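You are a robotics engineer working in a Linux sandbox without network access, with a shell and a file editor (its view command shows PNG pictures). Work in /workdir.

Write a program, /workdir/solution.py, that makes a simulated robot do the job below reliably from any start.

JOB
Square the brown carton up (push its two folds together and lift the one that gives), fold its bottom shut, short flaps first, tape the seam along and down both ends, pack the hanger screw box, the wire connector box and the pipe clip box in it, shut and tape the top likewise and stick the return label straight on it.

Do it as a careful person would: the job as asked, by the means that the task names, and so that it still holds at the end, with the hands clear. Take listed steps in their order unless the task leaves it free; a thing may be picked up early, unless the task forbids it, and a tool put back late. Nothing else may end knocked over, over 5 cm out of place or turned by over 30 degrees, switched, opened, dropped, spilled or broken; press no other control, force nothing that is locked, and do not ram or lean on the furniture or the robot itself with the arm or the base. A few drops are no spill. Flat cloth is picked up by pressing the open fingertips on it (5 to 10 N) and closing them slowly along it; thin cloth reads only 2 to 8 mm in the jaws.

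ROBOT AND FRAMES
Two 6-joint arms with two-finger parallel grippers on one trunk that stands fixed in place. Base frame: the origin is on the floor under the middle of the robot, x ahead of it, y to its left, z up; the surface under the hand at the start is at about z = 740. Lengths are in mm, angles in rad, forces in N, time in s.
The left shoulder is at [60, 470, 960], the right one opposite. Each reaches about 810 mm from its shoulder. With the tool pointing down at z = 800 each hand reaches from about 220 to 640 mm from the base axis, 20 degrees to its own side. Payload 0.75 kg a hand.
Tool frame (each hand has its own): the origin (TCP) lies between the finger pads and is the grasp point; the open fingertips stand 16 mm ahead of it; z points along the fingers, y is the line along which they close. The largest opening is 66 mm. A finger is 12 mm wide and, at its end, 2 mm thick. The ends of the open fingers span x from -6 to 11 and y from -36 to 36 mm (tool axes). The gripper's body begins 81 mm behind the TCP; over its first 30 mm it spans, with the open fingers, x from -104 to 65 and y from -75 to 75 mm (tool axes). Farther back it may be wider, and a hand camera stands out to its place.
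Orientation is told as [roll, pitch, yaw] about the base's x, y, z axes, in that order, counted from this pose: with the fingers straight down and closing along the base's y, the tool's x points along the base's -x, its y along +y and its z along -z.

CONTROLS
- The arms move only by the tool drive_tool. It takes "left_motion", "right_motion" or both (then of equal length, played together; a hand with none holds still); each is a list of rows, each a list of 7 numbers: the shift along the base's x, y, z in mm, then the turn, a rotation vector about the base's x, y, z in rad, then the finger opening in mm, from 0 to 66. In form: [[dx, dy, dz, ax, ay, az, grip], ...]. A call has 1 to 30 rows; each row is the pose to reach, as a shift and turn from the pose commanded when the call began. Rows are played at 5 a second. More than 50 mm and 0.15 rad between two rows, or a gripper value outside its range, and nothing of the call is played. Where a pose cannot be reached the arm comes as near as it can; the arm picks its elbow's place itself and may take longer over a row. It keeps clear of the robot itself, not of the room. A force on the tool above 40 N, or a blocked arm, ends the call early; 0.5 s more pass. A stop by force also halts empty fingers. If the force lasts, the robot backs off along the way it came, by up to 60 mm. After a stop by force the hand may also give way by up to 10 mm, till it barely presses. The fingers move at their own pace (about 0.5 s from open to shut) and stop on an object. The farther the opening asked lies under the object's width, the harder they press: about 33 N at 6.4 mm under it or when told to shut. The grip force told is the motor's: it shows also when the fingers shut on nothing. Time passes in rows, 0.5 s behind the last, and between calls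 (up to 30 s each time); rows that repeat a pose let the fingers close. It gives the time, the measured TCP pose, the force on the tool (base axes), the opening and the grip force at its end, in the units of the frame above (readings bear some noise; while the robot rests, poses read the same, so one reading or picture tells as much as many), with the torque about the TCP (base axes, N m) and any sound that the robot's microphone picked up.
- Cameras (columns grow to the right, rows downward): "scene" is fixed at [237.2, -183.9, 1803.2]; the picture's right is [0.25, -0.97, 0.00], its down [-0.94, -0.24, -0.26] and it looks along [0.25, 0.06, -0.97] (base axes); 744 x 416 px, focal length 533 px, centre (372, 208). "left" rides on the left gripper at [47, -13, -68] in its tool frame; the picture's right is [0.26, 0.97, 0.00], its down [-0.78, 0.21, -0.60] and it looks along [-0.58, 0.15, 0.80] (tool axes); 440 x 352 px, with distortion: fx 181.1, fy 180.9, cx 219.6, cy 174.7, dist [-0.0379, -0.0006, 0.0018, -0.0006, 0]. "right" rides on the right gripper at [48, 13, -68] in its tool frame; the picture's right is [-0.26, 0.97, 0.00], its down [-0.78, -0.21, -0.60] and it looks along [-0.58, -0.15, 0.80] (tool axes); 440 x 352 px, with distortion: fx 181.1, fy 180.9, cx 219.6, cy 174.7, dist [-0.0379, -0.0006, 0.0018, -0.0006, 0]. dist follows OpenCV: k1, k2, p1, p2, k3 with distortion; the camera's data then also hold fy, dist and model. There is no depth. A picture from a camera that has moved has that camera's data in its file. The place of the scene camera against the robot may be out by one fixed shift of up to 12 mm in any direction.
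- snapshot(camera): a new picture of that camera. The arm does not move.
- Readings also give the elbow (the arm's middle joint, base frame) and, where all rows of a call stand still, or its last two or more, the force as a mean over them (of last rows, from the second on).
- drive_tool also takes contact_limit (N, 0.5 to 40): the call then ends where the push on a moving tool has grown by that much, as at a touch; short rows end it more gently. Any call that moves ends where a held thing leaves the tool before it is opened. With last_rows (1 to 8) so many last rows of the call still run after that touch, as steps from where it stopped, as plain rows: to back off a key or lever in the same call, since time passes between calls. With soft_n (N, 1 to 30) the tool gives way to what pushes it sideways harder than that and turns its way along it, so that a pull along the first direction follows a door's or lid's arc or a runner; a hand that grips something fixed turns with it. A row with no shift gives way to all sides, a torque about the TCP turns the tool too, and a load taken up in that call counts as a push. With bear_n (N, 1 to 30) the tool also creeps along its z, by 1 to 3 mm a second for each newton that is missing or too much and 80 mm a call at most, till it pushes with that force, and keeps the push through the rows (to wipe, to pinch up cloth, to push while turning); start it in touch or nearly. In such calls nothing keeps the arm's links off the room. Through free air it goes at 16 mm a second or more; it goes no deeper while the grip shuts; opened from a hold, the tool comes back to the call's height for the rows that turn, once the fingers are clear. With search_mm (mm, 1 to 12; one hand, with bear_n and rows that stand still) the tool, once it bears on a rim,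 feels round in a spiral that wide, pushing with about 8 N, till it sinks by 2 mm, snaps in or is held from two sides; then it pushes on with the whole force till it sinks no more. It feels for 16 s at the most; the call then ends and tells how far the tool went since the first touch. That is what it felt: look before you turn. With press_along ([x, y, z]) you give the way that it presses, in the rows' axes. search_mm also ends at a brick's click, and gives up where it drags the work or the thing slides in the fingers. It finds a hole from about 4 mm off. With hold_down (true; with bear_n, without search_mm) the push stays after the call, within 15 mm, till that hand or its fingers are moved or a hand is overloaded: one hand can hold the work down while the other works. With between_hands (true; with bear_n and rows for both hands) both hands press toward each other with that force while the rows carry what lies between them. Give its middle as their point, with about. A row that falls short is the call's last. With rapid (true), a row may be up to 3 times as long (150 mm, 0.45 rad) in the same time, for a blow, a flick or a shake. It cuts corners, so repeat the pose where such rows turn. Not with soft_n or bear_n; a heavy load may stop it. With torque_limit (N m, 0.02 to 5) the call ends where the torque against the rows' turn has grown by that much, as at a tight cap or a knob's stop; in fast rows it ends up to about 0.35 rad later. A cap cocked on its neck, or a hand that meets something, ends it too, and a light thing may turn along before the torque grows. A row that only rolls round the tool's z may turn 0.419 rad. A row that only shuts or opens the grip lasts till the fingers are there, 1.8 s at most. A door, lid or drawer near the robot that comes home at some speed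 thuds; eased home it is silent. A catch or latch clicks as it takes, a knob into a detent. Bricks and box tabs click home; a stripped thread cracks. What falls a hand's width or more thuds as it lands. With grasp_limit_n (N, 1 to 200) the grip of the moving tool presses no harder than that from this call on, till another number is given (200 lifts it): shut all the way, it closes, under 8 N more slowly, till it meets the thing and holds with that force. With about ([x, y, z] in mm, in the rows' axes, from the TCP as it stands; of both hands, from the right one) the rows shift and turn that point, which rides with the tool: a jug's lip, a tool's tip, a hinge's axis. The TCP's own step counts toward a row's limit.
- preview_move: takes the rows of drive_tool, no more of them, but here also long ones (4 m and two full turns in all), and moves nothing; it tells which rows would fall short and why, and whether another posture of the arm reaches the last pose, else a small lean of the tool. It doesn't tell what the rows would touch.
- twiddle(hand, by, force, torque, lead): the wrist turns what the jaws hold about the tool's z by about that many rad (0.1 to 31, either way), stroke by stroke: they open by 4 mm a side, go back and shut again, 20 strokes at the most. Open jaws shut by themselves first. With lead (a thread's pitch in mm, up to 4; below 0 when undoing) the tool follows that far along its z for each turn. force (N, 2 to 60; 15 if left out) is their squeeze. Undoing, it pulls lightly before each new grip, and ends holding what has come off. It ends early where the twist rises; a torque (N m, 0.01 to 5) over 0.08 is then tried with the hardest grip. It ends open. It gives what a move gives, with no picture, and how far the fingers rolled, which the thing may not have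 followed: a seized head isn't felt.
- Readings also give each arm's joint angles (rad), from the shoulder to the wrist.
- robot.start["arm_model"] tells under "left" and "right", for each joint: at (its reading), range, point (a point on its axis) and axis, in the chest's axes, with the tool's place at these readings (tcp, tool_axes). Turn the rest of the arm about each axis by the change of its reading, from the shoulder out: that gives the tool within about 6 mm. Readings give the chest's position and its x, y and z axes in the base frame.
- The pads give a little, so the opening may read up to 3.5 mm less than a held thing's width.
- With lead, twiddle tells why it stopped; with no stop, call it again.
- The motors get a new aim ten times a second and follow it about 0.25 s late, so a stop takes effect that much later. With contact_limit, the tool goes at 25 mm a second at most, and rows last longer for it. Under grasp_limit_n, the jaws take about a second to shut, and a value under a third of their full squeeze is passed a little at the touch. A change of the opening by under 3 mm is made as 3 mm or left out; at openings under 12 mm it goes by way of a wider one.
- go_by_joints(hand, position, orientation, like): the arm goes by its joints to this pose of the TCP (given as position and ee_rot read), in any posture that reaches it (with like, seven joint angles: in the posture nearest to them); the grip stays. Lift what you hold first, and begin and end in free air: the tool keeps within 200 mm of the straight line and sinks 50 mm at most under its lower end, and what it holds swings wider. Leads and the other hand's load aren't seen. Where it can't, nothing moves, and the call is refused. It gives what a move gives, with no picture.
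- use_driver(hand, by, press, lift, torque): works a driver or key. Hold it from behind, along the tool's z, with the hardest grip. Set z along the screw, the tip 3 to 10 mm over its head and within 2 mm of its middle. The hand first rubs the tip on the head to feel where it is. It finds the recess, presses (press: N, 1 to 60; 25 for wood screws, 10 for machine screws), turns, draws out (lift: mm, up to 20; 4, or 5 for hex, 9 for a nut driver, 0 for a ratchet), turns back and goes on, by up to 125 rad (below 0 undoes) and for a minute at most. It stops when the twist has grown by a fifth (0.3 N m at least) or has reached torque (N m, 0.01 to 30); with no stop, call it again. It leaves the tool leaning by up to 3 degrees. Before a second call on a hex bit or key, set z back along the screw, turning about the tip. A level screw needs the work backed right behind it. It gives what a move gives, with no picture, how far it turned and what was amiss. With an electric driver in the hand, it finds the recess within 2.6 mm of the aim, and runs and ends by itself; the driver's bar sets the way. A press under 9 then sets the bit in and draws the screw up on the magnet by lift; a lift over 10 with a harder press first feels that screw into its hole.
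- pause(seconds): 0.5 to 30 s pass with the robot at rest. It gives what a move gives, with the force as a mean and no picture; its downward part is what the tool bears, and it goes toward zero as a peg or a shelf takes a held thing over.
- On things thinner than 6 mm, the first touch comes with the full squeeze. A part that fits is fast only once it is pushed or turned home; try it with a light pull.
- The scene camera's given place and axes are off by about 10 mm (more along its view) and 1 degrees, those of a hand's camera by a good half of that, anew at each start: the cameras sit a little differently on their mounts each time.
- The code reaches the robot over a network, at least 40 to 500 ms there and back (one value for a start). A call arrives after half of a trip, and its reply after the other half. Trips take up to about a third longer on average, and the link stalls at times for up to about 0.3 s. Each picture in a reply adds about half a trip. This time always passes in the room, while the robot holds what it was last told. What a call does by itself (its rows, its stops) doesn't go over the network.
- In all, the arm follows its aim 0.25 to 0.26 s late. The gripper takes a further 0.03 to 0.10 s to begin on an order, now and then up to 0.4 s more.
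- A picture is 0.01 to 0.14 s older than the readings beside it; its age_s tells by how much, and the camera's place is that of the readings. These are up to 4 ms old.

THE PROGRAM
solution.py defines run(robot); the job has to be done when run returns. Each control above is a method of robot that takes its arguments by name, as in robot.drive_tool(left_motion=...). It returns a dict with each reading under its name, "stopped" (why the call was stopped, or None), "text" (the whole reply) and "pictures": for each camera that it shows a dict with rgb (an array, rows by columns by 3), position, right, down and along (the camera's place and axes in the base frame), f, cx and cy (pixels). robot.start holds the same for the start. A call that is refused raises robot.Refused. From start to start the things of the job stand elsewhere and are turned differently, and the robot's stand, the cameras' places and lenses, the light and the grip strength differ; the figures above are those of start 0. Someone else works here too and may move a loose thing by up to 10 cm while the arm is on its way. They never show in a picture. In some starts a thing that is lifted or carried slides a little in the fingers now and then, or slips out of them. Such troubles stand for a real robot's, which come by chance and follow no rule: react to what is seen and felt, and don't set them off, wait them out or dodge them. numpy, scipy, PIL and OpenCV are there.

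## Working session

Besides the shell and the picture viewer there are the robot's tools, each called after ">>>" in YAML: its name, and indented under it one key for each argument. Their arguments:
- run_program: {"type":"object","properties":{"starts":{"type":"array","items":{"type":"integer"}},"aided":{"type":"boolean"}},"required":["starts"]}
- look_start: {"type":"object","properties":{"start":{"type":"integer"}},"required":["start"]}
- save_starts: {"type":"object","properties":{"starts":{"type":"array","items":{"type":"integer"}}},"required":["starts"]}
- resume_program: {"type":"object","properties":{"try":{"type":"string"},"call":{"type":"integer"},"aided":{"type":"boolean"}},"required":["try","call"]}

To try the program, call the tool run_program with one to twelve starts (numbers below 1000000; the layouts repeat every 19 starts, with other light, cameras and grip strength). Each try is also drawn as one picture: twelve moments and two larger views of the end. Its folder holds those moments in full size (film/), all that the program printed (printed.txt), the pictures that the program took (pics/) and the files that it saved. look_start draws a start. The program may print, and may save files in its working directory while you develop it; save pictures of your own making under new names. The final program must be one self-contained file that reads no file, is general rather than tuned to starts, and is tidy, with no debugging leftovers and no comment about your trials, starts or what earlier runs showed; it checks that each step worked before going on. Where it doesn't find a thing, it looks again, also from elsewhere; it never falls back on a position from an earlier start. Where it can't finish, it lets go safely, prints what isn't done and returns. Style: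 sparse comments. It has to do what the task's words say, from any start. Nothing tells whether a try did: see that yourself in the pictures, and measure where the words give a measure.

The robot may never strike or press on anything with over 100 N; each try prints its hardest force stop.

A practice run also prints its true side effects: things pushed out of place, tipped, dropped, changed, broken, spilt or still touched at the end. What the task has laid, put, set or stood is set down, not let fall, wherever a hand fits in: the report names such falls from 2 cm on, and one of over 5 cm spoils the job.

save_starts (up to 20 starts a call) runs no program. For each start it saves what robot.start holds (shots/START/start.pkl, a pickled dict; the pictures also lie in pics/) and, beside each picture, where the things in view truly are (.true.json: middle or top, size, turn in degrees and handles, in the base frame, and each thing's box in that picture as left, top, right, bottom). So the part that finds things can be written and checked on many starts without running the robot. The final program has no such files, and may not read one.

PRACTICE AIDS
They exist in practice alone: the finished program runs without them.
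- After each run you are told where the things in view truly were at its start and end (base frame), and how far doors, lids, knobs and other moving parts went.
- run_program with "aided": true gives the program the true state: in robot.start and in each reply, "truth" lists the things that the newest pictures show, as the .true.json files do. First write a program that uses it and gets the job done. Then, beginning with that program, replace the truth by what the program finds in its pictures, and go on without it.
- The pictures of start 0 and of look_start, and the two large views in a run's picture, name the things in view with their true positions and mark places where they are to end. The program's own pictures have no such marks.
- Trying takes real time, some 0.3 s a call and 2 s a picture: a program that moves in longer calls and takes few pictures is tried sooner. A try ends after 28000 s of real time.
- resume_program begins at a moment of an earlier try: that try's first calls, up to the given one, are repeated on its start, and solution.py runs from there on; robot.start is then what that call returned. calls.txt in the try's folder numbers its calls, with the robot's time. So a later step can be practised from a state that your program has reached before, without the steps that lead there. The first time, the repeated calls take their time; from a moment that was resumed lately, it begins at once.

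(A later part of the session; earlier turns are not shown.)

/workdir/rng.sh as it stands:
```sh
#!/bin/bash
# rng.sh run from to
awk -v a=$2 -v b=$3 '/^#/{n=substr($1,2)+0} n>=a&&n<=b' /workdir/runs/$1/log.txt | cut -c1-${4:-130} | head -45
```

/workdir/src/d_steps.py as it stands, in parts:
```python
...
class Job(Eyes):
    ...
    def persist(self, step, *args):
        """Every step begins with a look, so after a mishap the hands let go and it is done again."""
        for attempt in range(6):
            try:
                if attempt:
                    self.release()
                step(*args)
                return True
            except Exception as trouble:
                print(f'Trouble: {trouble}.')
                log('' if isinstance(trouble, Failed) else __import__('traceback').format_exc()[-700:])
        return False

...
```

View /workdir/start0/pics/000_left.png

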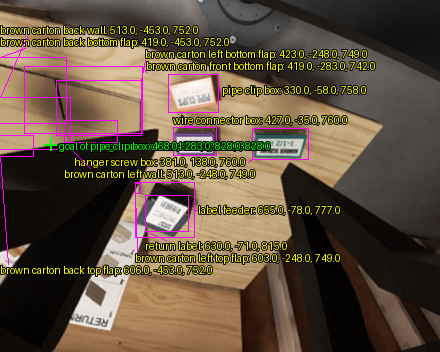

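>>> run_program:
  starts: [1,2,3,4,5,6,7,8,13,14,16,17]
  aided: true

```text
start 1: the program ran to its end; ended at 775 s after 415 calls; force stops 0; side effects: rt carton is still touched; picture: runs/107_start1/film.png
truly, at the start (base frame, mm): hanger screw box middle [340.0, 88.0, 760.0], turned 122.0 degrees; brown carton inside top [413.0, -145.0, 828.0], turned -105.0 degrees; wire connector box middle [513.0, 234.0, 760.0], turned -6.0 degrees; pipe clip box middle [499.0, 110.0, 758.0], turned -128.0 degrees; return label middle [615.0, 89.0, 815.0], turned -76.0 degrees; brown carton front bottom flap middle [365.0, -132.0, 742.0], turned to 0.0 degrees (shut 90.0, open 0.0); brown carton left bottom flap middle [378.0, -99.0, 749.0], turned to 0.0 degrees (shut 90.0, open 0.0); brown carton back bottom flap middle [322.0, -296.0, 752.0], turned to 0.0 degrees (shut 90.0, open 0.0); brown carton left wall middle [465.0, -122.0, 749.0], turned to 2.0 degrees (shut 90.0, open 0.0); brown carton back wall middle [413.0, -320.0, 752.0], turned to 178.0 degrees (shut 90.0, open 0.0); label feeder middle [640.0, 95.0, 777.0], turned -76.0 degrees; brown carton left top flap middle [552.0, -145.0, 749.0], turned to 0.0 degrees (shut 90.0, open 0.0); brown carton front top flap middle [547.0, -180.0, 742.0], turned to 0.0 degrees (shut 90.0, open 0.0); brown carton back top flap middle [504.0, -344.0, 752.0], turned to 0.0 degrees (shut 90.0, open 0.0)
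truly, at the end (base frame, mm): hanger screw box middle [590.0, 332.0, 760.0], turned -179.0 degrees; brown carton inside top [237.0, 58.0, 914.0], turned -90.0 degrees; wire connector box middle [513.0, 234.0, 760.0], turned -6.0 degrees; pipe clip box middle [474.0, 381.0, 758.0], turned 1.0 degrees; return label middle [615.0, 89.0, 815.0], turned -76.0 degrees; brown carton left wall middle [254.0, 180.0, 872.0], turned to 89.8 degrees (shut 90.0, open 0.0); brown carton left bottom flap middle [237.0, 137.0, 914.0], turned to 92.3 degrees (shut 90.0, open 0.0); brown carton left top flap middle [288.0, 179.0, 789.0], turned to 1.1 degrees (shut 90.0, open 0.0); red tape gun middle [548.0, -567.0, 769.0], turned 1.0 degrees; brown carton back bottom flap middle [275.0, 58.0, 936.0], turned to 89.4 degrees (shut 90.0, open 0.0)
truly, parts that move: brown carton front bottom flap turns from 90 (shut) to 0 (open) degrees: 0 at the start, -0.3 to 90.5 on the way, 89.2 at the end; brown carton left bottom flap turns from 90 (shut) to 0 (open) degrees: 0 at the start, 0 to 162.6 on the way, 92.3 at the end; brown carton back bottom flap turns from 90 (shut) to 0 (open) degrees: 0 at the start, 0 to 90.6 on the way, 89.4 at the end; brown carton left wall turns from 90 (shut) to 0 (open) degrees: 2 at the start, 2 to 135 on the way, 89.8 at the end; brown carton back wall turns from 90 (shut) to 0 (open) degrees: 178 at the start, 45 to 178 on the way, 90.2 at the end; brown carton left top flap turns from 90 (shut) to 0 (open) degrees: 0 at the start, 0 to 1.4 on the way, 1.1 at the end; brown carton front top flap turns from 90 (shut) to 0 (open) degrees: 0 at the start, -8.9 to 11.7 on the way, -1.1 at the end; brown carton back top flap turns from 90 (shut) to 0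 (open) degrees: 0 at the start, -2.4 to 15.8 on the way, 2.9 at the end

start 2: the program ran to its end; ended at 746 s after 411 calls; force stops 0; side effects: none; picture: runs/107_start2/film.png
truly, at the start (base frame, mm): hanger screw box middle [294.0, -19.0, 760.0], turned 108.0 degrees; brown carton inside top [402.0, -208.0, 828.0], turned -95.0 degrees; wire connector box middle [452.0, 189.0, 760.0], turned 29.0 degrees; pipe clip box middle [400.0, 37.0, 758.0], turned -53.0 degrees; return label middle [582.0, 50.0, 815.0], turned -126.0 degrees; brown carton left bottom flap middle [360.0, -169.0, 749.0], turned to 0.0 degrees (shut 90.0, open 0.0); brown carton front bottom flap middle [353.0, -204.0, 742.0], turned to 0.0 degrees (shut 90.0, open 0.0); brown carton left wall middle [450.0, -177.0, 749.0], turned to 2.0 degrees (shut 90.0, open 0.0); brown carton back bottom flap middle [339.0, -373.0, 752.0], turned to 0.0 degrees (shut 90.0, open 0.0); brown carton back wall middle [432.0, -381.0, 752.0], turned to 178.0 degrees (shut 90.0, open 0.0); brown carton left top flap middle [539.0, -184.0, 749.0], turned to 0.0 degrees (shut 90.0, open 0.0); brown carton front top flap middle [540.0, -220.0, 742.0], turned to 0.0 degrees (shut 90.0, open 0.0); brown carton back top flap middle [526.0, -389.0, 752.0], turned to 0.0 degrees (shut 90.0, open 0.0); label feeder middle [603.0, 35.0, 777.0], turned -126.0 degrees
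truly, at the end (base frame, mm): brown carton middle [359.0, -118.0, 742.0], turned -95.0 degrees; hanger screw box middle [506.0, 235.0, 760.0], turned -179.0 degrees; brown carton inside top [314.0, -114.0, 828.0], turned -95.0 degrees; wire connector box middle [475.0, 340.0, 760.0], turned 1.0 degrees; pipe clip box middle [383.0, 413.0, 758.0], turned 1.0 degrees; return label middle [582.0, 50.0, 815.0], turned -126.0 degrees; brown carton back wall middle [345.0, -287.0, 752.0], turned to 178.0 degrees (shut 90.0, open 0.0); brown carton back bottom flap middle [251.0, -279.0, 752.0], turned to 0.0 degrees (shut 90.0, open 0.0); brown carton back top flap middle [438.0, -295.0, 752.0], turned to 0.0 degrees (shut 90.0, open 0.0); red tape gun middle [515.0, -616.0, 769.0], turned 20.0 degrees
truly, parts that move: brown carton left bottom flap turns from 90 (shut) to 0 (open) degrees: 0 at the start, 0 to 0 on the way, 0 at the end; brown carton front bottom flap turns from 90 (shut) to 0 (open) degrees: 0 at the start, 0 to 0 on the way, 0 at the end; brown carton left wall turns from 90 (shut) to 0 (open) degrees: 2 at the start, 2 to 2 on the way, 2 at the end; brown carton back bottom flap turns from 90 (shut) to 0 (open) degrees: 0 at the start, 0 to 0 on the way, 0 at the end; brown carton back wall turns from 90 (shut) to 0 (open) degrees: 178 at the start, 178 to 178 on the way, 178 at the end; brown carton left top flap turns from 90 (shut) to 0 (open) degrees: 0 at the start, 0 to 0 on the way, 0 at the end; brown carton front top flap turns from 90 (shut) to 0 (open) degrees: 0 at the start, 0 to 0 on the way, 0 at the end; brown carton back top flap turns from 90 (shut) to 0 (open) degrees: 0 at the start, 0 to 0 on the way, 0 at the end

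start 3: the program ran to its end; ended at 807 s after 408 calls; force stops 0; side effects: none; picture: runs/107_start3/film.png
truly, at the start (base frame, mm): hanger screw box middle [370.0, 111.0, 760.0], turned -33.0 degrees; brown carton inside top [516.0, -328.0, 828.0], turned -84.0 degrees; wire connector box middle [438.0, -18.0, 760.0], turned 97.0 degrees; pipe clip box middle [412.0, -131.0, 758.0], turned -9.0 degrees; return label middle [615.0, -61.0, 815.0], turned -94.0 degrees; brown carton left bottom flap middle [467.0, -297.0, 749.0], turned to 0.0 degrees (shut 90.0, open 0.0); brown carton front bottom flap middle [467.0, -333.0, 742.0], turned to 0.0 degrees (shut 90.0, open 0.0); brown carton back bottom flap middle [484.0, -502.0, 752.0], turned to 0.0 degrees (shut 90.0, open 0.0); brown carton left wall middle [557.0, -288.0, 749.0], turned to 2.0 degrees (shut 90.0, open 0.0); label feeder middle [641.0, -63.0, 777.0], turned -94.0 degrees; brown carton back wall middle [578.0, -492.0, 752.0], turned to 178.0 degrees (shut 90.0, open 0.0); brown carton left top flap middle [646.0, -279.0, 749.0], turned to 0.0 degrees (shut 90.0, open 0.0); brown carton front top flap middle [654.0, -314.0, 742.0], turned to 0.0 degrees (shut 90.0, open 0.0); brown carton back top flap middle [671.0, -483.0, 752.0], turned to 0.0 degrees (shut 90.0, open 0.0)
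truly, at the end (base frame, mm): hanger screw box middle [529.0, 263.0, 760.0], turned 0.0 degrees; brown carton inside top [292.0, -295.0, 828.0], turned -74.0 degrees; wire connector box middle [630.0, 192.0, 760.0], turned -179.0 degrees; pipe clip box middle [407.0, 264.0, 758.0], turned 180.0 degrees; return label middle [615.0, -61.0, 815.0], turned -94.0 degrees; brown carton back bottom flap middle [292.0, -472.0, 752.0], turned to 0.0 degrees (shut 90.0, open 0.0); brown carton back wall middle [382.0, -446.0, 752.0], turned to 178.0 degrees (shut 90.0, open 0.0); brown carton front bottom flap middle [245.0, -308.0, 742.0], turned to 0.0 degrees (shut 90.0, open 0.0); brown carton back top flap middle [472.0, -420.0, 752.0], turned to 0.0 degrees (shut 90.0, open 0.0); brown carton left bottom flap middle [239.0, -273.0, 749.0], turned to 0.0 degrees (shut 90.0, open 0.0); brown carton left wall middle [325.0, -249.0, 749.0], turned to 2.0 degrees (shut 90.0, open 0.0); brown carton front top flap middle [425.0, -257.0, 742.0], turned to 0.0 degrees (shut 90.0, open 0.0); brown carton left top flap middle [412.0, -224.0, 749.0], turned to 0.0 degrees (shut 90.0, open 0.0)
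truly, parts that move: brown carton left bottom flap turns from 90 (shut) to 0 (open) degrees: 0 at the start, 0 to 0 on the way, 0 at the end; brown carton front bottom flap turns from 90 (shut) to 0 (open) degrees: 0 at the start, 0 to 0 on the way, 0 at the end; brown carton back bottom flap turns from 90 (shut) to 0 (open) degrees: 0 at the start, 0 to 0 on the way, 0 at the end; brown carton left wall turns from 90 (shut) to 0 (open) degrees: 2 at the start, 2 to 2 on the way, 2 at the end; brown carton back wall turns from 90 (shut) to 0 (open) degrees: 178 at the start, 178 to 178 on the way, 178 at the end; brown carton left top flap turns from 90 (shut) to 0 (open) degrees: 0 at the start, 0 to 0 on the way, 0 at the end; brown carton front top flap turns from 90 (shut) to 0 (open) degrees: 0 at the start, 0 to 0 on the way, 0 at the end; brown carton back top flap turns from 90 (shut) to 0 (open) degrees: 0 at the start, 0 to 0 on the way, 0 at the end

start 4: the program ran to its end; ended at 827 s after 435 calls; force stops 4, the hardest at 40 N; side effects: none; picture: runs/107_start4/film.png
truly, at the start (base frame, mm): brown carton middle [452.0, -375.0, 742.0], turned -93.0 degrees; hanger screw box middle [348.0, 64.0, 760.0], turned 90.0 degrees; brown carton inside top [408.0, -372.0, 828.0], turned -93.0 degrees; wire connector box middle [610.0, -177.0, 760.0], turned 15.0 degrees; pipe clip box middle [464.0, -52.0, 758.0], turned -113.0 degrees; return label middle [587.0, -34.0, 815.0], turned -81.0 degrees; brown carton left bottom flap middle [364.0, -335.0, 749.0], turned to 0.0 degrees (shut 90.0, open 0.0); brown carton front bottom flap middle [358.0, -369.0, 742.0], turned to 0.0 degrees (shut 90.0, open 0.0); brown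 carton left wall middle [454.0, -340.0, 749.0], turned to 2.0 degrees (shut 90.0, open 0.0); brown carton back bottom flap middle [348.0, -539.0, 752.0], turned to 0.0 degrees (shut 90.0, open 0.0); brown carton left top flap middle [544.0, -345.0, 749.0], turned to 0.0 degrees (shut 90.0, open 0.0); brown carton back wall middle [442.0, -545.0, 752.0], turned to 178.0 degrees (shut 90.0, open 0.0); brown carton front top flap middle [546.0, -381.0, 742.0], turned to 0.0 degrees (shut 90.0, open 0.0); brown carton back top flap middle [536.0, -550.0, 752.0], turned to 0.0 degrees (shut 90.0, open 0.0)
truly, at the end (base frame, mm): brown carton middle [307.0, -12.0, 876.0], turned -89.0 degrees; hanger screw box middle [515.0, 189.0, 760.0], turned 180.0 degrees; brown carton inside top [394.0, -11.0, 921.0], turned -89.0 degrees; wire connector box middle [537.0, 115.0, 760.0], turned 92.0 degrees; pipe clip box middle [640.0, 193.0, 758.0], turned 2.0 degrees; return label middle [587.0, -34.0, 815.0], turned -81.0 degrees; brown carton right wall middle [396.0, -135.0, 876.0], turned to 88.9 degrees (shut 90.0, open 0.0); brown carton right bottom flap middle [396.0, -91.0, 920.0], turned to 94.3 degrees (shut 90.0, open 0.0); brown carton left wall middle [392.0, 109.0, 876.0], turned to 88.9 degrees (shut 90.0, open 0.0); brown carton left bottom flap middle [392.0, 66.0, 920.0], turned to 94.0 degrees (shut 90.0, open 0.0)
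truly, parts that move: brown carton left bottom flap turns from 90 (shut) to 0 (open) degrees: 0 at the start, 0 to 163 on the way, 94 at the end; brown carton front bottom flap turns from 90 (shut) to 0 (open) degrees: 0 at the start, 0 to 90.4 on the way, 90.4 at the end; brown carton left wall turns from 90 (shut) to 0 (open) degrees: 2 at the start, 2 to 135 on the way, 88.9 at the end; brown carton back bottom flap turns from 90 (shut) to 0 (open) degrees: 0 at the start, 0 to 90.5 on the way, 90.4 at the end; brown carton left top flap turns from 90 (shut) to 0 (open) degrees: 0 at the start, -0.1 to 0 on the way, -0.1 at the end; brown carton back wall turns from 90 (shut) to 0 (open) degrees: 178 at the start, 45 to 178 on the way, 91.1 at the end; brown carton front top flap turns from 90 (shut) to 0 (open) degrees: 0 at the start, -1.1 to 12 on the way, -0.9 at the end; brown carton back top flap turns from 90 (shut) to 0 (open) degrees: 0 at the start, -0.5 to 15.6 on the way, 4 at the end

start 5: the program ran to its end; ended at 1304 s after 757 calls; force stops 0; side effects: none; picture: runs/107_start5/film.png
truly, at the start (base frame, mm): hanger screw box middle [398.0, 162.0, 760.0], turned 84.0 degrees; brown carton inside top [475.0, -165.0, 828.0], turned -90.0 degrees; wire connector box middle [503.0, 227.0, 760.0], turned -74.0 degrees; pipe clip box middle [512.0, 92.0, 758.0], turned 139.0 degrees; return label middle [620.0, 80.0, 815.0], turned -90.0 degrees; brown carton left bottom flap middle [430.0, -130.0, 749.0], turned to 0.0 degrees (shut 90.0, open 0.0); brown carton front bottom flap middle [426.0, -165.0, 742.0], turned to 0.0 degrees (shut 90.0, open 0.0); brown carton left wall middle [520.0, -130.0, 749.0], turned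 to 2.0 degrees (shut 90.0, open 0.0); brown carton back bottom flap middle [426.0, -335.0, 752.0], turned to 0.0 degrees (shut 90.0, open 0.0); brown carton back wall middle [520.0, -335.0, 752.0], turned to 178.0 degrees (shut 90.0, open 0.0); brown carton left top flap middle [610.0, -130.0, 749.0], turned to 0.0 degrees (shut 90.0, open 0.0); brown carton front top flap middle [614.0, -165.0, 742.0], turned to 0.0 degrees (shut 90.0, open 0.0); label feeder middle [646.0, 80.0, 777.0], turned -90.0 degrees; brown carton back top flap middle [614.0, -335.0, 752.0], turned to 0.0 degrees (shut 90.0, open 0.0)
truly, at the end (base frame, mm): brown carton middle [517.0, 34.0, 792.0], turned -91.0 degrees; return label middle [620.0, 80.0, 815.0], turned -90.0 degrees; red tape gun middle [542.0, -595.0, 769.0], turned 11.0 degrees
truly, parts that move: brown carton left bottom flap turns from 90 (shut) to 0 (open) degrees: 0 at the start, 0 to 162.9 on the way, 89.7 at the end; brown carton front bottom flap turns from 90 (shut) to 0 (open) degrees: 0 at the start, 0 to 90.3 on the way, 90 at the end; brown carton left wall turns from 90 (shut) to 0 (open) degrees: 2 at the start, 2 to 135 on the way, 87.9 at the end; brown carton back bottom flap turns from 90 (shut) to 0 (open) degrees: 0 at the start, 0 to 90.4 on the way, 90 at the end; brown carton back wall turns from 90 (shut) to 0 (open) degrees: 178 at the start, 45 to 178 on the way, 92.1 at the end; brown carton left top flap turns from 90 (shut) to 0 (open) degrees: 0 at the start, 0 to 162.5 on the way, 98 at the end; brown carton front top flap turns from 90 (shut) to 0 (open) degrees: 0 at the start, -33.9 to 90.3 on the way, 90.2 at the end; brown carton back top flap turns from 90 (shut) to 0 (open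) degrees: 0 at the start, -2.1 to 90.5 on the way, 90.2 at the end

start 6: the program ran to its end; ended at 2215 s after 1089 calls; force stops 13, the hardest at 53 N; side effects: none; picture: runs/107_start6/film.png
truly, at the start (base frame, mm): brown carton middle [380.0, -304.0, 742.0], turned -82.0 degrees; hanger screw box middle [245.0, -114.0, 760.0], turned 113.0 degrees; brown carton inside top [336.0, -309.0, 828.0], turned -82.0 degrees; wire connector box middle [346.0, -65.0, 760.0], turned -73.0 degrees; pipe clip box middle [414.0, 110.0, 758.0], turned -59.0 degrees; return label middle [526.0, -130.0, 815.0], turned -62.0 degrees; brown carton back wall middle [403.0, -472.0, 752.0], turned to 178.0 degrees (shut 90.0, open 0.0); brown carton back bottom flap middle [310.0, -484.0, 752.0], turned to 0.0 degrees (shut 90.0, open 0.0); brown carton back top flap middle [496.0, -460.0, 752.0], turned to 0.0 degrees (shut 90.0, open 0.0); brown carton left bottom flap middle [287.0, -281.0, 749.0], turned to 0.0 degrees (shut 90.0, open 0.0); brown carton front bottom flap middle [287.0, -316.0, 742.0], turned to 0.0 degrees (shut 90.0, open 0.0); brown carton left wall middle [376.0, -269.0, 749.0], turned to 2.0 degrees (shut 90.0, open 0.0); label feeder middle [548.0, -118.0, 777.0], turned -62.0 degrees; brown carton front top flap middle [473.0, -291.0, 742.0], turned to 0.0 degrees (shut 90.0, open 0.0); red tape gun middle [439.0, -675.0, 769.0], turned 13.0 degrees; brown carton left top flap middle [465.0, -257.0, 749.0], turned to 0.0 degrees (shut 90.0, open 0.0)
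truly, at the end (base frame, mm): brown carton middle [403.0, 91.0, 792.0], turned -66.0 degrees; hanger screw box middle [547.0, 262.0, 760.0], turned -1.0 degrees; brown carton inside top [323.0, 56.0, 748.0], turned -66.0 degrees; wire connector box middle [357.0, -7.0, 767.0], turned -66.0 degrees; pipe clip box middle [322.0, 68.0, 764.0], turned -66.0 degrees; return label middle [529.0, -129.0, 815.0], turned -66.0 degrees; brown carton left wall middle [275.0, 165.0, 792.0], turned to 88.1 degrees (shut 90.0, open 0.0); brown carton left top flap middle [275.0, 165.0, 882.0], turned to 0.0 degrees (shut 90.0, open 0.0); brown carton left bottom flap middle [294.0, 126.0, 746.0], turned to 89.9 degrees (shut 90.0, open 0.0); brown carton front bottom flap middle [363.0, 74.0, 742.0], turned to 90.1 degrees (shut 90.0, open 0.0); brown carton back wall middle [246.0, 17.0, 792.0], turned to 91.9 degrees (shut 90.0, open 0.0); brown carton back bottom flap middle [285.0, 34.0, 742.0], turned to 90.1 degrees (shut 90.0, open 0.0); brown carton back top flap middle [245.0, 16.0, 886.0], turned to -1.1 degrees (shut 90.0, open 0.0); brown carton front top flap middle [414.0, 96.0, 885.0], turned to -16.1 degrees (shut 90.0, open 0.0); brown carton right top flap middle [373.0, -58.0, 882.0], turned to -0.3 degrees (shut 90.0, open 0.0); brown carton right bottom flap middle [354.0, -19.0, 746.0], turned to 89.9 degrees (shut 90.0, open 0.0)
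truly, parts that move: brown carton back wall turns from 90 (shut) to 0 (open) degrees: 178 at the start, 45 to 178 on the way, 91.9 at the end; brown carton back bottom flap turns from 90 (shut) to 0 (open) degrees: 0 at the start, -2.6 to 90.4 on the way, 90.1 at the end; brown carton back top flap turns from 90 (shut) to 0 (open) degrees: 0 at the start, -1.6 to 12.7 on the way, -1.1 at the end; brown carton left bottom flap turns from 90 (shut) to 0 (open) degrees: 0 at the start, -5.2 to 162.7 on the way, 89.9 at the end; brown carton front bottom flap turns from 90 (shut) to 0 (open) degrees: 0 at the start, 0 to 90.4 on the way, 90.1 at the end; brown carton left wall turns from 90 (shut) to 0 (open) degrees: 2 at the start, 2 to 135 on the way, 88.1 at the end; brown carton front top flap turns from 90 (shut) to 0 (open) degrees: 0 at the start, -44.7 to 16.2 on the way, -16.1 at the end; brown carton left top flap turns from 90 (shut) to 0 (open) degrees: 0 at the start, 0 to 0 on the way, 0 at the end

start 7: the program ran to its end; ended at 728 s after 434 calls; force stops 0; side effects: none; picture: runs/107_start7/film.png
truly, at the start (base frame, mm): brown carton middle [490.0, -387.0, 742.0], turned -72.0 degrees; hanger screw box middle [321.0, -33.0, 760.0], turned 163.0 degrees; brown carton inside top [448.0, -401.0, 828.0], turned -72.0 degrees; wire connector box middle [477.0, 54.0, 760.0], turned 143.0 degrees; pipe clip box middle [315.0, -216.0, 758.0], turned 151.0 degrees; return label middle [558.0, -148.0, 815.0], turned -107.0 degrees; brown carton left bottom flap middle [394.0, -382.0, 749.0], turned to 0.0 degrees (shut 90.0, open 0.0); brown carton front bottom flap middle [401.0, -416.0, 742.0], turned to 0.0 degrees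 (shut 90.0, open 0.0); brown carton left wall middle [479.0, -353.0, 749.0], turned to 2.0 degrees (shut 90.0, open 0.0); label feeder middle [583.0, -156.0, 777.0], turned -107.0 degrees; brown carton back bottom flap middle [455.0, -578.0, 752.0], turned to 0.0 degrees (shut 90.0, open 0.0); brown carton left top flap middle [564.0, -325.0, 749.0], turned to 0.0 degrees (shut 90.0, open 0.0); brown carton back wall middle [544.0, -548.0, 752.0], turned to 178.0 degrees (shut 90.0, open 0.0); brown carton front top flap middle [579.0, -357.0, 742.0], turned to 0.0 degrees (shut 90.0, open 0.0)
truly, at the end (base frame, mm): brown carton middle [325.0, -286.0, 742.0], turned -68.0 degrees; hanger screw box middle [603.0, 213.0, 760.0], turned 179.0 degrees; brown carton inside top [284.0, -303.0, 828.0], turned -68.0 degrees; wire connector box middle [485.0, 213.0, 760.0], turned -179.0 degrees; pipe clip box middle [378.0, 214.0, 758.0], turned -1.0 degrees; return label middle [558.0, -148.0, 815.0], turned -107.0 degrees; brown carton back bottom flap middle [303.0, -479.0, 752.0], turned to 0.0 degrees (shut 90.0, open 0.0); brown carton back wall middle [390.0, -443.0, 752.0], turned to 178.0 degrees (shut 90.0, open 0.0); brown carton front bottom flap middle [238.0, -322.0, 742.0], turned to 0.0 degrees (shut 90.0, open 0.0); brown carton back top flap middle [476.0, -407.0, 752.0], turned to 0.0 degrees (shut 90.0, open 0.0); brown carton left bottom flap middle [228.0, -288.0, 749.0], turned to 0.0 degrees (shut 90.0, open 0.0); brown carton left wall middle [312.0, -253.0, 749.0], turned to 2.0 degrees (shut 90.0, open 0.0); brown carton front top flap middle [412.0, -250.0, 742.0], turned to 0.0 degrees (shut 90.0, open 0.0); brown carton left top flap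 middle [395.0, -219.0, 749.0], turned to 0.0 degrees (shut 90.0, open 0.0)
truly, parts that move: brown carton left bottom flap turns from 90 (shut) to 0 (open) degrees: 0 at the start, 0 to 0 on the way, 0 at the end; brown carton front bottom flap turns from 90 (shut) to 0 (open) degrees: 0 at the start, 0 to 0 on the way, 0 at the end; brown carton left wall turns from 90 (shut) to 0 (open) degrees: 2 at the start, 2 to 2 on the way, 2 at the end; brown carton back bottom flap turns from 90 (shut) to 0 (open) degrees: 0 at the start, 0 to 0 on the way, 0 at the end; brown carton left top flap turns from 90 (shut) to 0 (open) degrees: 0 at the start, 0 to 0 on the way, 0 at the end; brown carton back wall turns from 90 (shut) to 0 (open) degrees: 178 at the start, 178 to 178 on the way, 178 at the end; brown carton front top flap turns from 90 (shut) to 0 (open) degrees: 0 at the start, 0 to 0 on the way, 0 at the end; brown carton back top flap turns from 90 (shut) to 0 (open) degrees: 0 at the start, 0 to 0 on the way, 0 at the end

start 8: the program ran to its end; ended at 567 s after 350 calls; force stops 41, the hardest at 61 N; side effects: none; picture: runs/107_start8/film.png
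truly, at the start (base frame, mm): brown carton middle [449.0, -309.0, 742.0], turned -79.0 degrees; hanger screw box middle [378.0, 168.0, 760.0], turned -101.0 degrees; brown carton inside top [405.0, -318.0, 828.0], turned -79.0 degrees; wire connector box middle [445.0, 16.0, 760.0], turned -90.0 degrees; pipe clip box middle [391.0, -130.0, 758.0], turned -4.0 degrees; return label middle [531.0, -9.0, 815.0], turned -96.0 degrees; brown carton front bottom flap middle [357.0, -327.0, 742.0], turned to 0.0 degrees (shut 90.0, open 0.0); brown carton left bottom flap middle [353.0, -292.0, 749.0], turned to 0.0 degrees (shut 90.0, open 0.0); brown carton left wall middle [442.0, -274.0, 749.0], turned to 2.0 degrees (shut 90.0, open 0.0); brown carton back bottom flap middle [390.0, -494.0, 752.0], turned to 0.0 degrees (shut 90.0, open 0.0); brown carton back wall middle [482.0, -475.0, 752.0], turned to 178.0 degrees (shut 90.0, open 0.0); brown carton left top flap middle [530.0, -256.0, 749.0], turned to 0.0 degrees (shut 90.0, open 0.0); brown carton front top flap middle [541.0, -290.0, 742.0], turned to 0.0 degrees (shut 90.0, open 0.0); brown carton back top flap middle [574.0, -457.0, 752.0], turned to 0.0 degrees (shut 90.0, open 0.0); label feeder middle [557.0, -11.0, 777.0], turned -96.0 degrees; red tape gun middle [527.0, -723.0, 769.0], turned 23.0 degrees
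truly, at the end (base frame, mm): brown carton middle [449.0, -309.0, 742.0], turned -79.0 degrees; hanger screw box middle [504.0, 312.0, 760.0], turned 0.0 degrees; brown carton inside top [405.0, -318.0, 828.0], turned -79.0 degrees; wire connector box middle [445.0, 16.0, 760.0], turned -90.0 degrees; pipe clip box middle [391.0, -130.0, 758.0], turned -4.0 degrees; return label middle [534.0, -13.0, 815.0], turned -94.0 degrees; brown carton back bottom flap middle [390.0, -494.0, 752.0], turned to 0.0 degrees (shut 90.0, open 0.0); brown carton front bottom flap middle [357.0, -327.0, 742.0], turned to 0.0 degrees (shut 90.0, open 0.0); brown carton left bottom flap middle [353.0, -292.0, 749.0], turned to 0.0 degrees (shut 90.0, open 0.0); brown carton back wall middle [482.0, -475.0, 752.0], turned to 178.0 degrees (shut 90.0, open 0.0); brown carton left wall middle [442.0, -274.0, 749.0], turned to 2.0 degrees (shut 90.0, open 0.0); brown carton back top flap middle [574.0, -457.0, 752.0], turned to 0.0 degrees (shut 90.0, open 0.0)
truly, parts that move: brown carton front bottom flap turns from 90 (shut) to 0 (open) degrees: 0 at the start, 0 to 0 on the way, 0 at the end; brown carton left bottom flap turns from 90 (shut) to 0 (open) degrees: 0 at the start, 0 to 0 on the way, 0 at the end; brown carton left wall turns from 90 (shut) to 0 (open) degrees: 2 at the start, 2 to 2 on the way, 2 at the end; brown carton back bottom flap turns from 90 (shut) to 0 (open) degrees: 0 at the start, 0 to 0 on the way, 0 at the end; brown carton back wall turns from 90 (shut) to 0 (open) degrees: 178 at the start, 178 to 178 on the way, 178 at the end; brown carton left top flap turns from 90 (shut) to 0 (open) degrees: 0 at the start, 0 to 0 on the way, 0 at the end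; brown carton front top flap turns from 90 (shut) to 0 (open) degrees: 0 at the start, 0 to 0 on the way, 0 at the end; brown carton back top flap turns from 90 (shut) to 0 (open) degrees: 0 at the start, 0 to 0 on the way, 0 at the end

start 13: the program ran to its end; ended at 1703 s after 891 calls; force stops 0; side effects: none; picture: runs/107_start13/film.png
truly, at the start (base frame, mm): brown carton middle [450.0, -238.0, 742.0], turned -85.0 degrees; hanger screw box middle [342.0, 116.0, 760.0], turned 77.0 degrees; brown carton inside top [406.0, -242.0, 828.0], turned -85.0 degrees; wire connector box middle [474.0, 124.0, 760.0], turned 95.0 degrees; pipe clip box middle [354.0, -37.0, 758.0], turned 9.0 degrees; return label middle [605.0, 19.0, 815.0], turned -66.0 degrees; brown carton left bottom flap middle [357.0, -211.0, 749.0], turned to 0.0 degrees (shut 90.0, open 0.0); brown carton front bottom flap middle [357.0, -246.0, 742.0], turned to 0.0 degrees (shut 90.0, open 0.0); brown carton left wall middle [447.0, -203.0, 749.0], turned to 2.0 degrees (shut 90.0, open 0.0); brown carton back bottom flap middle [372.0, -415.0, 752.0], turned to 0.0 degrees (shut 90.0, open 0.0); brown carton left top flap middle [536.0, -195.0, 749.0], turned to 0.0 degrees (shut 90.0, open 0.0); brown carton front top flap middle [543.0, -229.0, 742.0], turned to 0.0 degrees (shut 90.0, open 0.0); brown carton back wall middle [465.0, -407.0, 752.0], turned to 178.0 degrees (shut 90.0, open 0.0); brown carton back top flap middle [559.0, -399.0, 752.0], turned to 0.0 degrees (shut 90.0, open 0.0); label feeder middle [628.0, 29.0, 777.0], turned -66.0 degrees
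truly, at the end (base frame, mm): brown carton middle [491.0, -1.0, 792.0], turned -90.0 degrees; return label middle [605.0, 19.0, 815.0], turned -66.0 degrees
truly, parts that move: brown carton left bottom flap turns from 90 (shut) to 0 (open) degrees: 0 at the start, 0 to 163.3 on the way, 89.8 at the end; brown carton front bottom flap turns from 90 (shut) to 0 (open) degrees: 0 at the start, 0 to 90.5 on the way, 90 at the end; brown carton left wall turns from 90 (shut) to 0 (open) degrees: 2 at the start, 2 to 135 on the way, 88.6 at the end; brown carton back bottom flap turns from 90 (shut) to 0 (open) degrees: 0 at the start, 0 to 90.4 on the way, 90 at the end; brown carton left top flap turns from 90 (shut) to 0 (open) degrees: 0 at the start, 0 to 162.7 on the way, 98.3 at the end; brown carton front top flap turns from 90 (shut) to 0 (open) degrees: 0 at the start, -40.3 to 90.3 on the way, 90.3 at the end; brown carton back wall turns from 90 (shut) to 0 (open) degrees: 178 at the start, 45 to 178 on the way, 91.4 at the end; brown carton back top flap turns from 90 (shut) to 0 (open) degrees: 0 at the start, -1.4 to 90.6 on the way, 90.2 at the end

start 14: the program ran to its end; ended at 683 s after 383 calls; force stops 0; side effects: none; picture: runs/107_start14/film.png
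truly, at the start (base frame, mm): hanger screw box middle [351.0, 96.0, 760.0], turned -93.0 degrees; brown carton inside top [406.0, -251.0, 828.0], turned -104.0 degrees; wire connector box middle [475.0, 209.0, 760.0], turned 83.0 degrees; pipe clip box middle [372.0, -27.0, 758.0], turned -175.0 degrees; return label middle [509.0, -2.0, 815.0], turned -59.0 degrees; brown carton left bottom flap middle [370.0, -205.0, 749.0], turned to 0.0 degrees (shut 90.0, open 0.0); brown carton front bottom flap middle [358.0, -238.0, 742.0], turned to 0.0 degrees (shut 90.0, open 0.0); brown carton left wall middle [457.0, -228.0, 749.0], turned to 2.0 degrees (shut 90.0, open 0.0); brown carton back bottom flap middle [315.0, -403.0, 752.0], turned to 0.0 degrees (shut 90.0, open 0.0); brown carton back wall middle [406.0, -426.0, 752.0], turned to 178.0 degrees (shut 90.0, open 0.0); brown carton left top flap middle [545.0, -250.0, 749.0], turned to 0.0 degrees (shut 90.0, open 0.0); brown carton front top flap middle [540.0, -285.0, 742.0], turned to 0.0 degrees (shut 90.0, open 0.0); brown carton back top flap middle [497.0, -450.0, 752.0], turned to 0.0 degrees (shut 90.0, open 0.0); label feeder middle [531.0, 11.0, 777.0], turned -59.0 degrees
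truly, at the end (base frame, mm): hanger screw box middle [460.0, 332.0, 760.0], turned 0.0 degrees; brown carton inside top [312.0, -135.0, 828.0], turned -103.0 degrees; wire connector box middle [475.0, 209.0, 760.0], turned 83.0 degrees; pipe clip box middle [585.0, 331.0, 758.0], turned -179.0 degrees; return label middle [509.0, -2.0, 815.0], turned -59.0 degrees; brown carton back wall middle [317.0, -310.0, 752.0], turned to 178.0 degrees (shut 90.0, open 0.0); brown carton back top flap middle [408.0, -332.0, 752.0], turned to 0.0 degrees (shut 90.0, open 0.0); brown carton back bottom flap middle [225.0, -289.0, 752.0], turned to 0.0 degrees (shut 90.0, open 0.0); red tape gun middle [480.0, -647.0, 769.0], turned -3.0 degrees
truly, parts that move: brown carton left bottom flap turns from 90 (shut) to 0 (open) degrees: 0 at the start, 0 to 0 on the way, 0 at the end; brown carton front bottom flap turns from 90 (shut) to 0 (open) degrees: 0 at the start, 0 to 0.1 on the way, 0 at the end; brown carton left wall turns from 90 (shut) to 0 (open) degrees: 2 at the start, 2 to 2 on the way, 2 at the end; brown carton back bottom flap turns from 90 (shut) to 0 (open) degrees: 0 at the start, 0 to 0 on the way, 0 at the end; brown carton back wall turns from 90 (shut) to 0 (open) degrees: 178 at the start, 178 to 178 on the way, 178 at the end; brown carton left top flap turns from 90 (shut) to 0 (open) degrees: 0 at the start, 0 to 0 on the way, 0 at the end; brown carton front top flap turns from 90 (shut) to 0 (open) degrees: 0 at the start, 0 to 0 on the way, 0 at the end; brown carton back top flap turns from 90 (shut) to 0 (open) degrees: 0 at the start, 0 to 0 on the way, 0 at the end

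start 16: the program ran to its end; ended at 1152 s after 691 calls; force stops 0; side effects: none; picture: runs/107_start16/film.png
truly, at the start (base frame, mm): brown carton middle [420.0, -265.0, 742.0], turned -90.0 degrees; hanger screw box middle [275.0, -30.0, 760.0], turned 95.0 degrees; brown carton inside top [375.0, -265.0, 828.0], turned -90.0 degrees; wire connector box middle [435.0, 76.0, 760.0], turned -72.0 degrees; pipe clip box middle [405.0, -83.0, 758.0], turned -132.0 degrees; return label middle [520.0, -20.0, 815.0], turned -90.0 degrees; brown carton left wall middle [420.0, -230.0, 749.0], turned to 2.0 degrees (shut 90.0, open 0.0); brown carton back wall middle [420.0, -435.0, 752.0], turned to 178.0 degrees (shut 90.0, open 0.0); brown carton front bottom flap middle [326.0, -265.0, 742.0], turned to 0.0 degrees (shut 90.0, open 0.0); brown carton left bottom flap middle [330.0, -230.0, 749.0], turned to 0.0 degrees (shut 90.0, open 0.0); brown carton back bottom flap middle [326.0, -435.0, 752.0], turned to 0.0 degrees (shut 90.0, open 0.0); brown carton front top flap middle [514.0, -265.0, 742.0], turned to 0.0 degrees (shut 90.0, open 0.0); brown carton left top flap middle [510.0, -230.0, 749.0], turned to 0.0 degrees (shut 90.0, open 0.0); brown carton back top flap middle [514.0, -435.0, 752.0], turned to 0.0 degrees (shut 90.0, open 0.0); label feeder middle [546.0, -20.0, 777.0], turned -90.0 degrees; leaflet middle [809.0, -350.0, 873.0], turned -90.0 degrees
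truly, at the end (base frame, mm): brown carton middle [441.0, -45.0, 792.0], turned -88.0 degrees; return label middle [520.0, -20.0, 815.0], turned -90.0 degrees; brown carton right wall middle [358.0, -172.0, 792.0], turned to 88.0 degrees (shut 90.0, open 0.0); red tape gun middle [446.0, -698.0, 769.0], turned 8.0 degrees; brown carton right top flap middle [355.0, -129.0, 839.0], turned to 90.0 degrees (shut 90.0, open 0.0)
truly, parts that move: brown carton left wall turns from 90 (shut) to 0 (open) degrees: 2 at the start, 2 to 135 on the way, 88 at the end; brown carton back wall turns from 90 (shut) to 0 (open) degrees: 178 at the start, 45 to 178 on the way, 92 at the end; brown carton front bottom flap turns from 90 (shut) to 0 (open) degrees: 0 at the start, -0.2 to 90.3 on the way, 90 at the end; brown carton left bottom flap turns from 90 (shut) to 0 (open) degrees: 0 at the start, 0 to 163.2 on the way, 89.7 at the end; brown carton back bottom flap turns from 90 (shut) to 0 (open) degrees: 0 at the start, 0 to 90.4 on the way, 90 at the end; brown carton front top flap turns from 90 (shut) to 0 (open) degrees: 0 at the start, -42.6 to 90.3 on the way, 90.3 at the end; brown carton left top flap turns from 90 (shut) to 0 (open) degrees: 0 at the start, 0 to 163.2 on the way, 96.5 at the end; brown carton back top flap turns from 90 (shut) to 0 (open) degrees: 0 at the start, -1.7 to 90.5 on the way, 90.3 at the end

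start 17: the program ran to its end; ended at 1461 s after 740 calls; force stops 0; side effects: none; picture: runs/107_start17/film.png
truly, at the start (base frame, mm): hanger screw box middle [329.0, -19.0, 760.0], turned 96.0 degrees; brown carton inside top [467.0, -273.0, 828.0], turned -81.0 degrees; wire connector box middle [490.0, 113.0, 760.0], turned 65.0 degrees; pipe clip box middle [444.0, -80.0, 758.0], turned -81.0 degrees; return label middle [570.0, -20.0, 815.0], turned -90.0 degrees; brown carton left bottom flap middle [416.0, -245.0, 749.0], turned to 0.0 degrees (shut 90.0, open 0.0); brown carton front bottom flap middle [418.0, -280.0, 742.0], turned to 0.0 degrees (shut 90.0, open 0.0); brown carton left wall middle [505.0, -231.0, 749.0], turned to 2.0 degrees (shut 90.0, open 0.0); brown carton back bottom flap middle [444.0, -448.0, 752.0], turned to 0.0 degrees (shut 90.0, open 0.0); brown carton back wall middle [536.0, -434.0, 752.0], turned to 178.0 degrees (shut 90.0, open 0.0); brown carton left top flap middle [594.0, -217.0, 749.0], turned to 0.0 degrees (shut 90.0, open 0.0); brown carton front top flap middle [603.0, -252.0, 742.0], turned to 0.0 degrees (shut 90.0, open 0.0); brown carton back top flap middle [629.0, -420.0, 752.0], turned to 0.0 degrees (shut 90.0, open 0.0); label feeder middle [596.0, -20.0, 777.0], turned -90.0 degrees
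truly, at the end (base frame, mm): brown carton middle [474.0, 13.0, 792.0], turned -90.0 degrees; return label middle [570.0, -20.0, 815.0], turned -90.0 degrees
truly, parts that move: brown carton left bottom flap turns from 90 (shut) to 0 (open) degrees: 0 at the start, 0 to 162.6 on the way, 89.7 at the end; brown carton front bottom flap turns from 90 (shut) to 0 (open) degrees: 0 at the start, -0.9 to 90.4 on the way, 90 at the end; brown carton left wall turns from 90 (shut) to 0 (open) degrees: 2 at the start, 2 to 135 on the way, 92 at the end; brown carton back bottom flap turns from 90 (shut) to 0 (open) degrees: 0 at the start, -0.9 to 90.5 on the way, 90 at the end; brown carton back wall turns from 90 (shut) to 0 (open) degrees: 178 at the start, 45 to 178 on the way, 88 at the end; brown carton left top flap turns from 90 (shut) to 0 (open) degrees: 0 at the start, -0.1 to 162.7 on the way, 96.9 at the end; brown carton front top flap turns from 90 (shut) to 0 (open) degrees: 0 at the start, -44.1 to 90.3 on the way, 90.2 at the end; brown carton back top flap turns from 90 (shut) to 0 (open) degrees: 0 at the start, -1.2 to 90.5 on the way, 90.3 at the end
```

```bash
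cd /workdir; for s in 1 2 3 4 5 6 7 8 13 14 16 17; do echo "--- $s"; grep '^== [0-9e]\|Trouble\|GAVE\|ALL DONE\|Error' runs/107_start$s/log.txt | sed 's/ pics.*real/ r/; s/ cpu.*//; s/^== \([0-9]\).*@call/\1@/; s/Trouble: //' | uniq -c | sed 's/^ *1 //; s/^ *//' | cut -c1-70 | tr '\n' '|'; echo; done
```

```text
--- 1
0@ 0 r 0|1@ 74 r 226|2@ 146 r 462|the tape gun slipped from the fingers.|2 a long flap stands up.|the tape does not take.|2 an arm was stopped on its way.|GAVE UP|== end @call 415 r 1352|
--- 2
0@ 0 r 0|1@ 87 r 265|6 the carton would not square up.|GAVE UP|== end @call 411 r 1045|
--- 3
0@ 0 r 0|1@ 84 r 285|6 the carton would not square up.|GAVE UP|== end @call 408 r 1130|
--- 4
0@ 0 r 0|1@ 99 r 293|2@ 181 r 564|the tape does not hold the flaps.|the tape gun is not to be seen.|4 a long flap stands up.|GAVE UP|== end @call 435 r 1317|
--- 5
0@ 0 r 0|1@ 54 r 176|2@ 134 r 414|3@ 322 r 992|4@ 344 r 1077|5@ 366 r 1144|6@ 405 r 1238|7@ 427 r 1280|8@ 448 r 1319|some of the seam is bare.|9@ 724 r 2091|ALL DONE|== end @call 757 r 2172|
--- 6
0@ 0 r 0|3 an arm was stopped on its way.|1@ 108 r 313|5 the carton would not square up.|2@ 439 r 1293|3 some of the seam is bare.|3@ 886 r 2543|4@ 909 r 2609|5@ 931 r 2664|6@ 970 r 2747|7@ 992 r 2789|6 an arm was stopped on its way.|GAVE UP|6 an arm was stopped on its way.|== end @call 1089 r 2985|
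--- 7
0@ 0 r 0|1@ 110 r 300|6 the carton would not square up.|GAVE UP|== end @call 434 r 1025|
--- 8
0@ 0 r 0|6 the wire connector box could not be picked up.|GAVE UP|== end @call 350 r 869|
--- 13
0@ 0 r 0|1@ 72 r 229|2@ 145 r 478|3@ 331 r 1106|4@ 353 r 1188|5@ 375 r 1247|6@ 396 r 1293|7@ 417 r 1335|8@ 438 r 1378|3 some of the seam is bare.|9@ 859 r 2694|ALL DONE|== end @call 891 r 2758|
--- 14
0@ 0 r 0|1@ 59 r 190|6 the carton would not square up.|GAVE UP|== end @call 383 r 1025|
--- 16
0@ 0 r 0|1@ 84 r 243|2@ 154 r 454|3@ 345 r 1018|4@ 367 r 1102|5@ 389 r 1165|6@ 427 r 1253|7@ 449 r 1291|8@ 470 r 1330|9@ 658 r 1803|ALL DONE|== end @call 691 r 1871|
--- 17
0@ 0 r 0|1@ 71 r 234|2@ 143 r 499|3@ 327 r 1159|4@ 349 r 1245|5@ 371 r 1305|6@ 392 r 1355|7@ 414 r 1400|8@ 435 r 1443|some of the seam is bare.|9@ 707 r 2355|ALL DONE|== end @call 740 r 2449|
```

```bash
cd /workdir && for s in 2 3 7 14; do echo "--- $s"; grep 'edges' runs/107_start$s/log.txt | cut -c1-170; grep '  lying' runs/107_start$s/log.txt | head -7 | cut -c1-100; done; ./rng.sh 107_start2 88 112 110
```

```text
--- 2
  edges (232,446) carton (444,-222,744) 85 label (584,37,815) -37 gun (511,-623,740) 21 ['(296,-27)', '(457,178)', '(400,32)']
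  lying (445,-222,744) 84 ang 3 [2.0] err (-2,-10,-1)
  lying (445,-223,744) 84 ang 4 [2.0] err (-2,-11,-1)
  lying (362,-127,744) 81 ang 5 [2.0] err (-1,-9,-2)
  lying (362,-126,744) 82 ang 6 [2.0] err (-1,-8,-1)
  lying (361,-125,744) 82 ang 7 [2.0] err (-1,-8,-1)
  lying (360,-126,744) 82 ang 8 [2.0] err (-1,-9,-1)
  lying (359,-125,744) 82 ang 9 [2.0] err (-1,-7,-1)
--- 3
  edges (280,302) carton (561,-326,744) 96 label (616,-62,815) -5 gun (532,-780,740) 21 ['(372,110)', '(440,-18)', '(413,-131)']
  lying (561,-326,744) 96 ang 1 [2.0] err (-0,-3,0)
  lying (562,-327,744) 97 ang 1 [2.0] err (1,-4,1)
  lying (385,-258,744) 99 ang 0 [2.0] err (0,-5,-0)
  lying (385,-258,744) 99 ang 0 [2.0] err (1,-5,-0)
  lying (366,-265,744) 98 ang 0 [2.0] err (1,-5,-0)
  lying (366,-265,744) 98 ang 0 [2.0] err (1,-5,-0)
  lying (354,-275,744) 98 ang 0 [2.0] err (-0,-5,0)
--- 7
  edges (226,252) carton (485,-388,744) 108 label (554,-150,815) -17 gun (521,-765,740) 17 ['(316,-35)', '(472,52)', '(307,-213)']
  lying (485,-389,744) 108 ang 2 [2.0] err (-6,-2,0)
  lying (484,-387,744) 108 ang 2 [2.0] err (-7,0,0)
  lying (336,-288,744) 105 ang 2 [2.0] err (-4,-2,1)
  lying (336,-289,744) 105 ang 3 [2.0] err (-4,-3,1)
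  lying (325,-283,744) 106 ang 2 [2.0] err (-5,-2,-0)
  lying (327,-283,744) 106 ang 2 [2.0] err (-3,-3,-0)
  lying (329,-282,744) 106 ang 2 [2.0] err (-4,-2,1)
--- 14
  edges (274,398) carton (440,-265,744) 75 label (505,-8,815) 33 gun (476,-651,740) -1 ['(348,92)', '(471,203)', '(362,-27)']
  lying (441,-266,744) 75 ang 2 [2.0] err (-8,-4,-1)
  lying (440,-266,744) 75 ang 2 [2.0] err (-10,-4,-1)
  lying (356,-153,744) 73 ang 0 [2.0] err (-7,-4,-1)
  lying (355,-154,744) 73 ang 0 [2.0] err (-7,-5,-1)
  lying (350,-152,744) 73 ang 0 [2.0] err (-7,-3,-1)
  lying (350,-153,744) 74 ang 0 [2.0] err (-6,-4,0)
  lying (348,-150,744) 74 ang 0 [2.0] err (-8,-3,0)
#89 R(446,-236,785) lag(-3,-2,-1) F(2,2,3) g66
  lying (445,-223,744) 84 ang 4 [2.0] err (-2,-11,-1)
#91 R(447,-234,770) lag(-2,-1,12) F(1,1,9) g66 bear5
#92 R(447,-234,770) lag(-2,-1,0) F(1,1,8) g66 bear5
#93 R(361,-148,770) lag(-10,7,-0) F(-6,-10,12) g66 bear10
#94 R(355,-142,770) lag(-8,7,0) F(-2,-7,8) g66 bear8
#95 R(345,-140,873) lag(8,-1,18) F(0,1,-6) g66
#96 R(286,-461,1086) lag(12,-9,3) F(7,1,4) g66
  lying (362,-127,744) 81 ang 5 [2.0] err (-1,-9,-2)
#99 R(360,-142,781) lag(-5,0,3) F(0,2,4) g66
  lying (362,-126,744) 82 ang 6 [2.0] err (-1,-8,-1)
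#101 R(361,-141,770) lag(1,1,12) F(1,1,4) g66 bear5
#102 R(361,-141,770) lag(1,1,0) F(-2,-2,12) g66 bear5
#103 R(355,-145,770) lag(-2,1,0) F(-1,-2,16) g66 bear10
#104 R(355,-145,770) lag(-6,3,-0) F(5,1,9) g66 bear8
#105 R(343,-149,872) lag(9,6,19) F(0,-0,-7) g66
#106 R(286,-466,1086) lag(12,-3,3) F(6,-0,4) g66
  lying (361,-125,744) 82 ang 7 [2.0] err (-1,-8,-1)
#109 R(359,-139,781) lag(-4,-1,2) F(1,1,4) g66
  lying (360,-126,744) 82 ang 8 [2.0] err (-1,-9,-1)
#111 R(359,-138,770) lag(1,-0,12) F(-1,0,7) g66 bear5
#112 R(359,-138,770) lag(1,-0,0) F(-0,-1,8) g66 bear5
```

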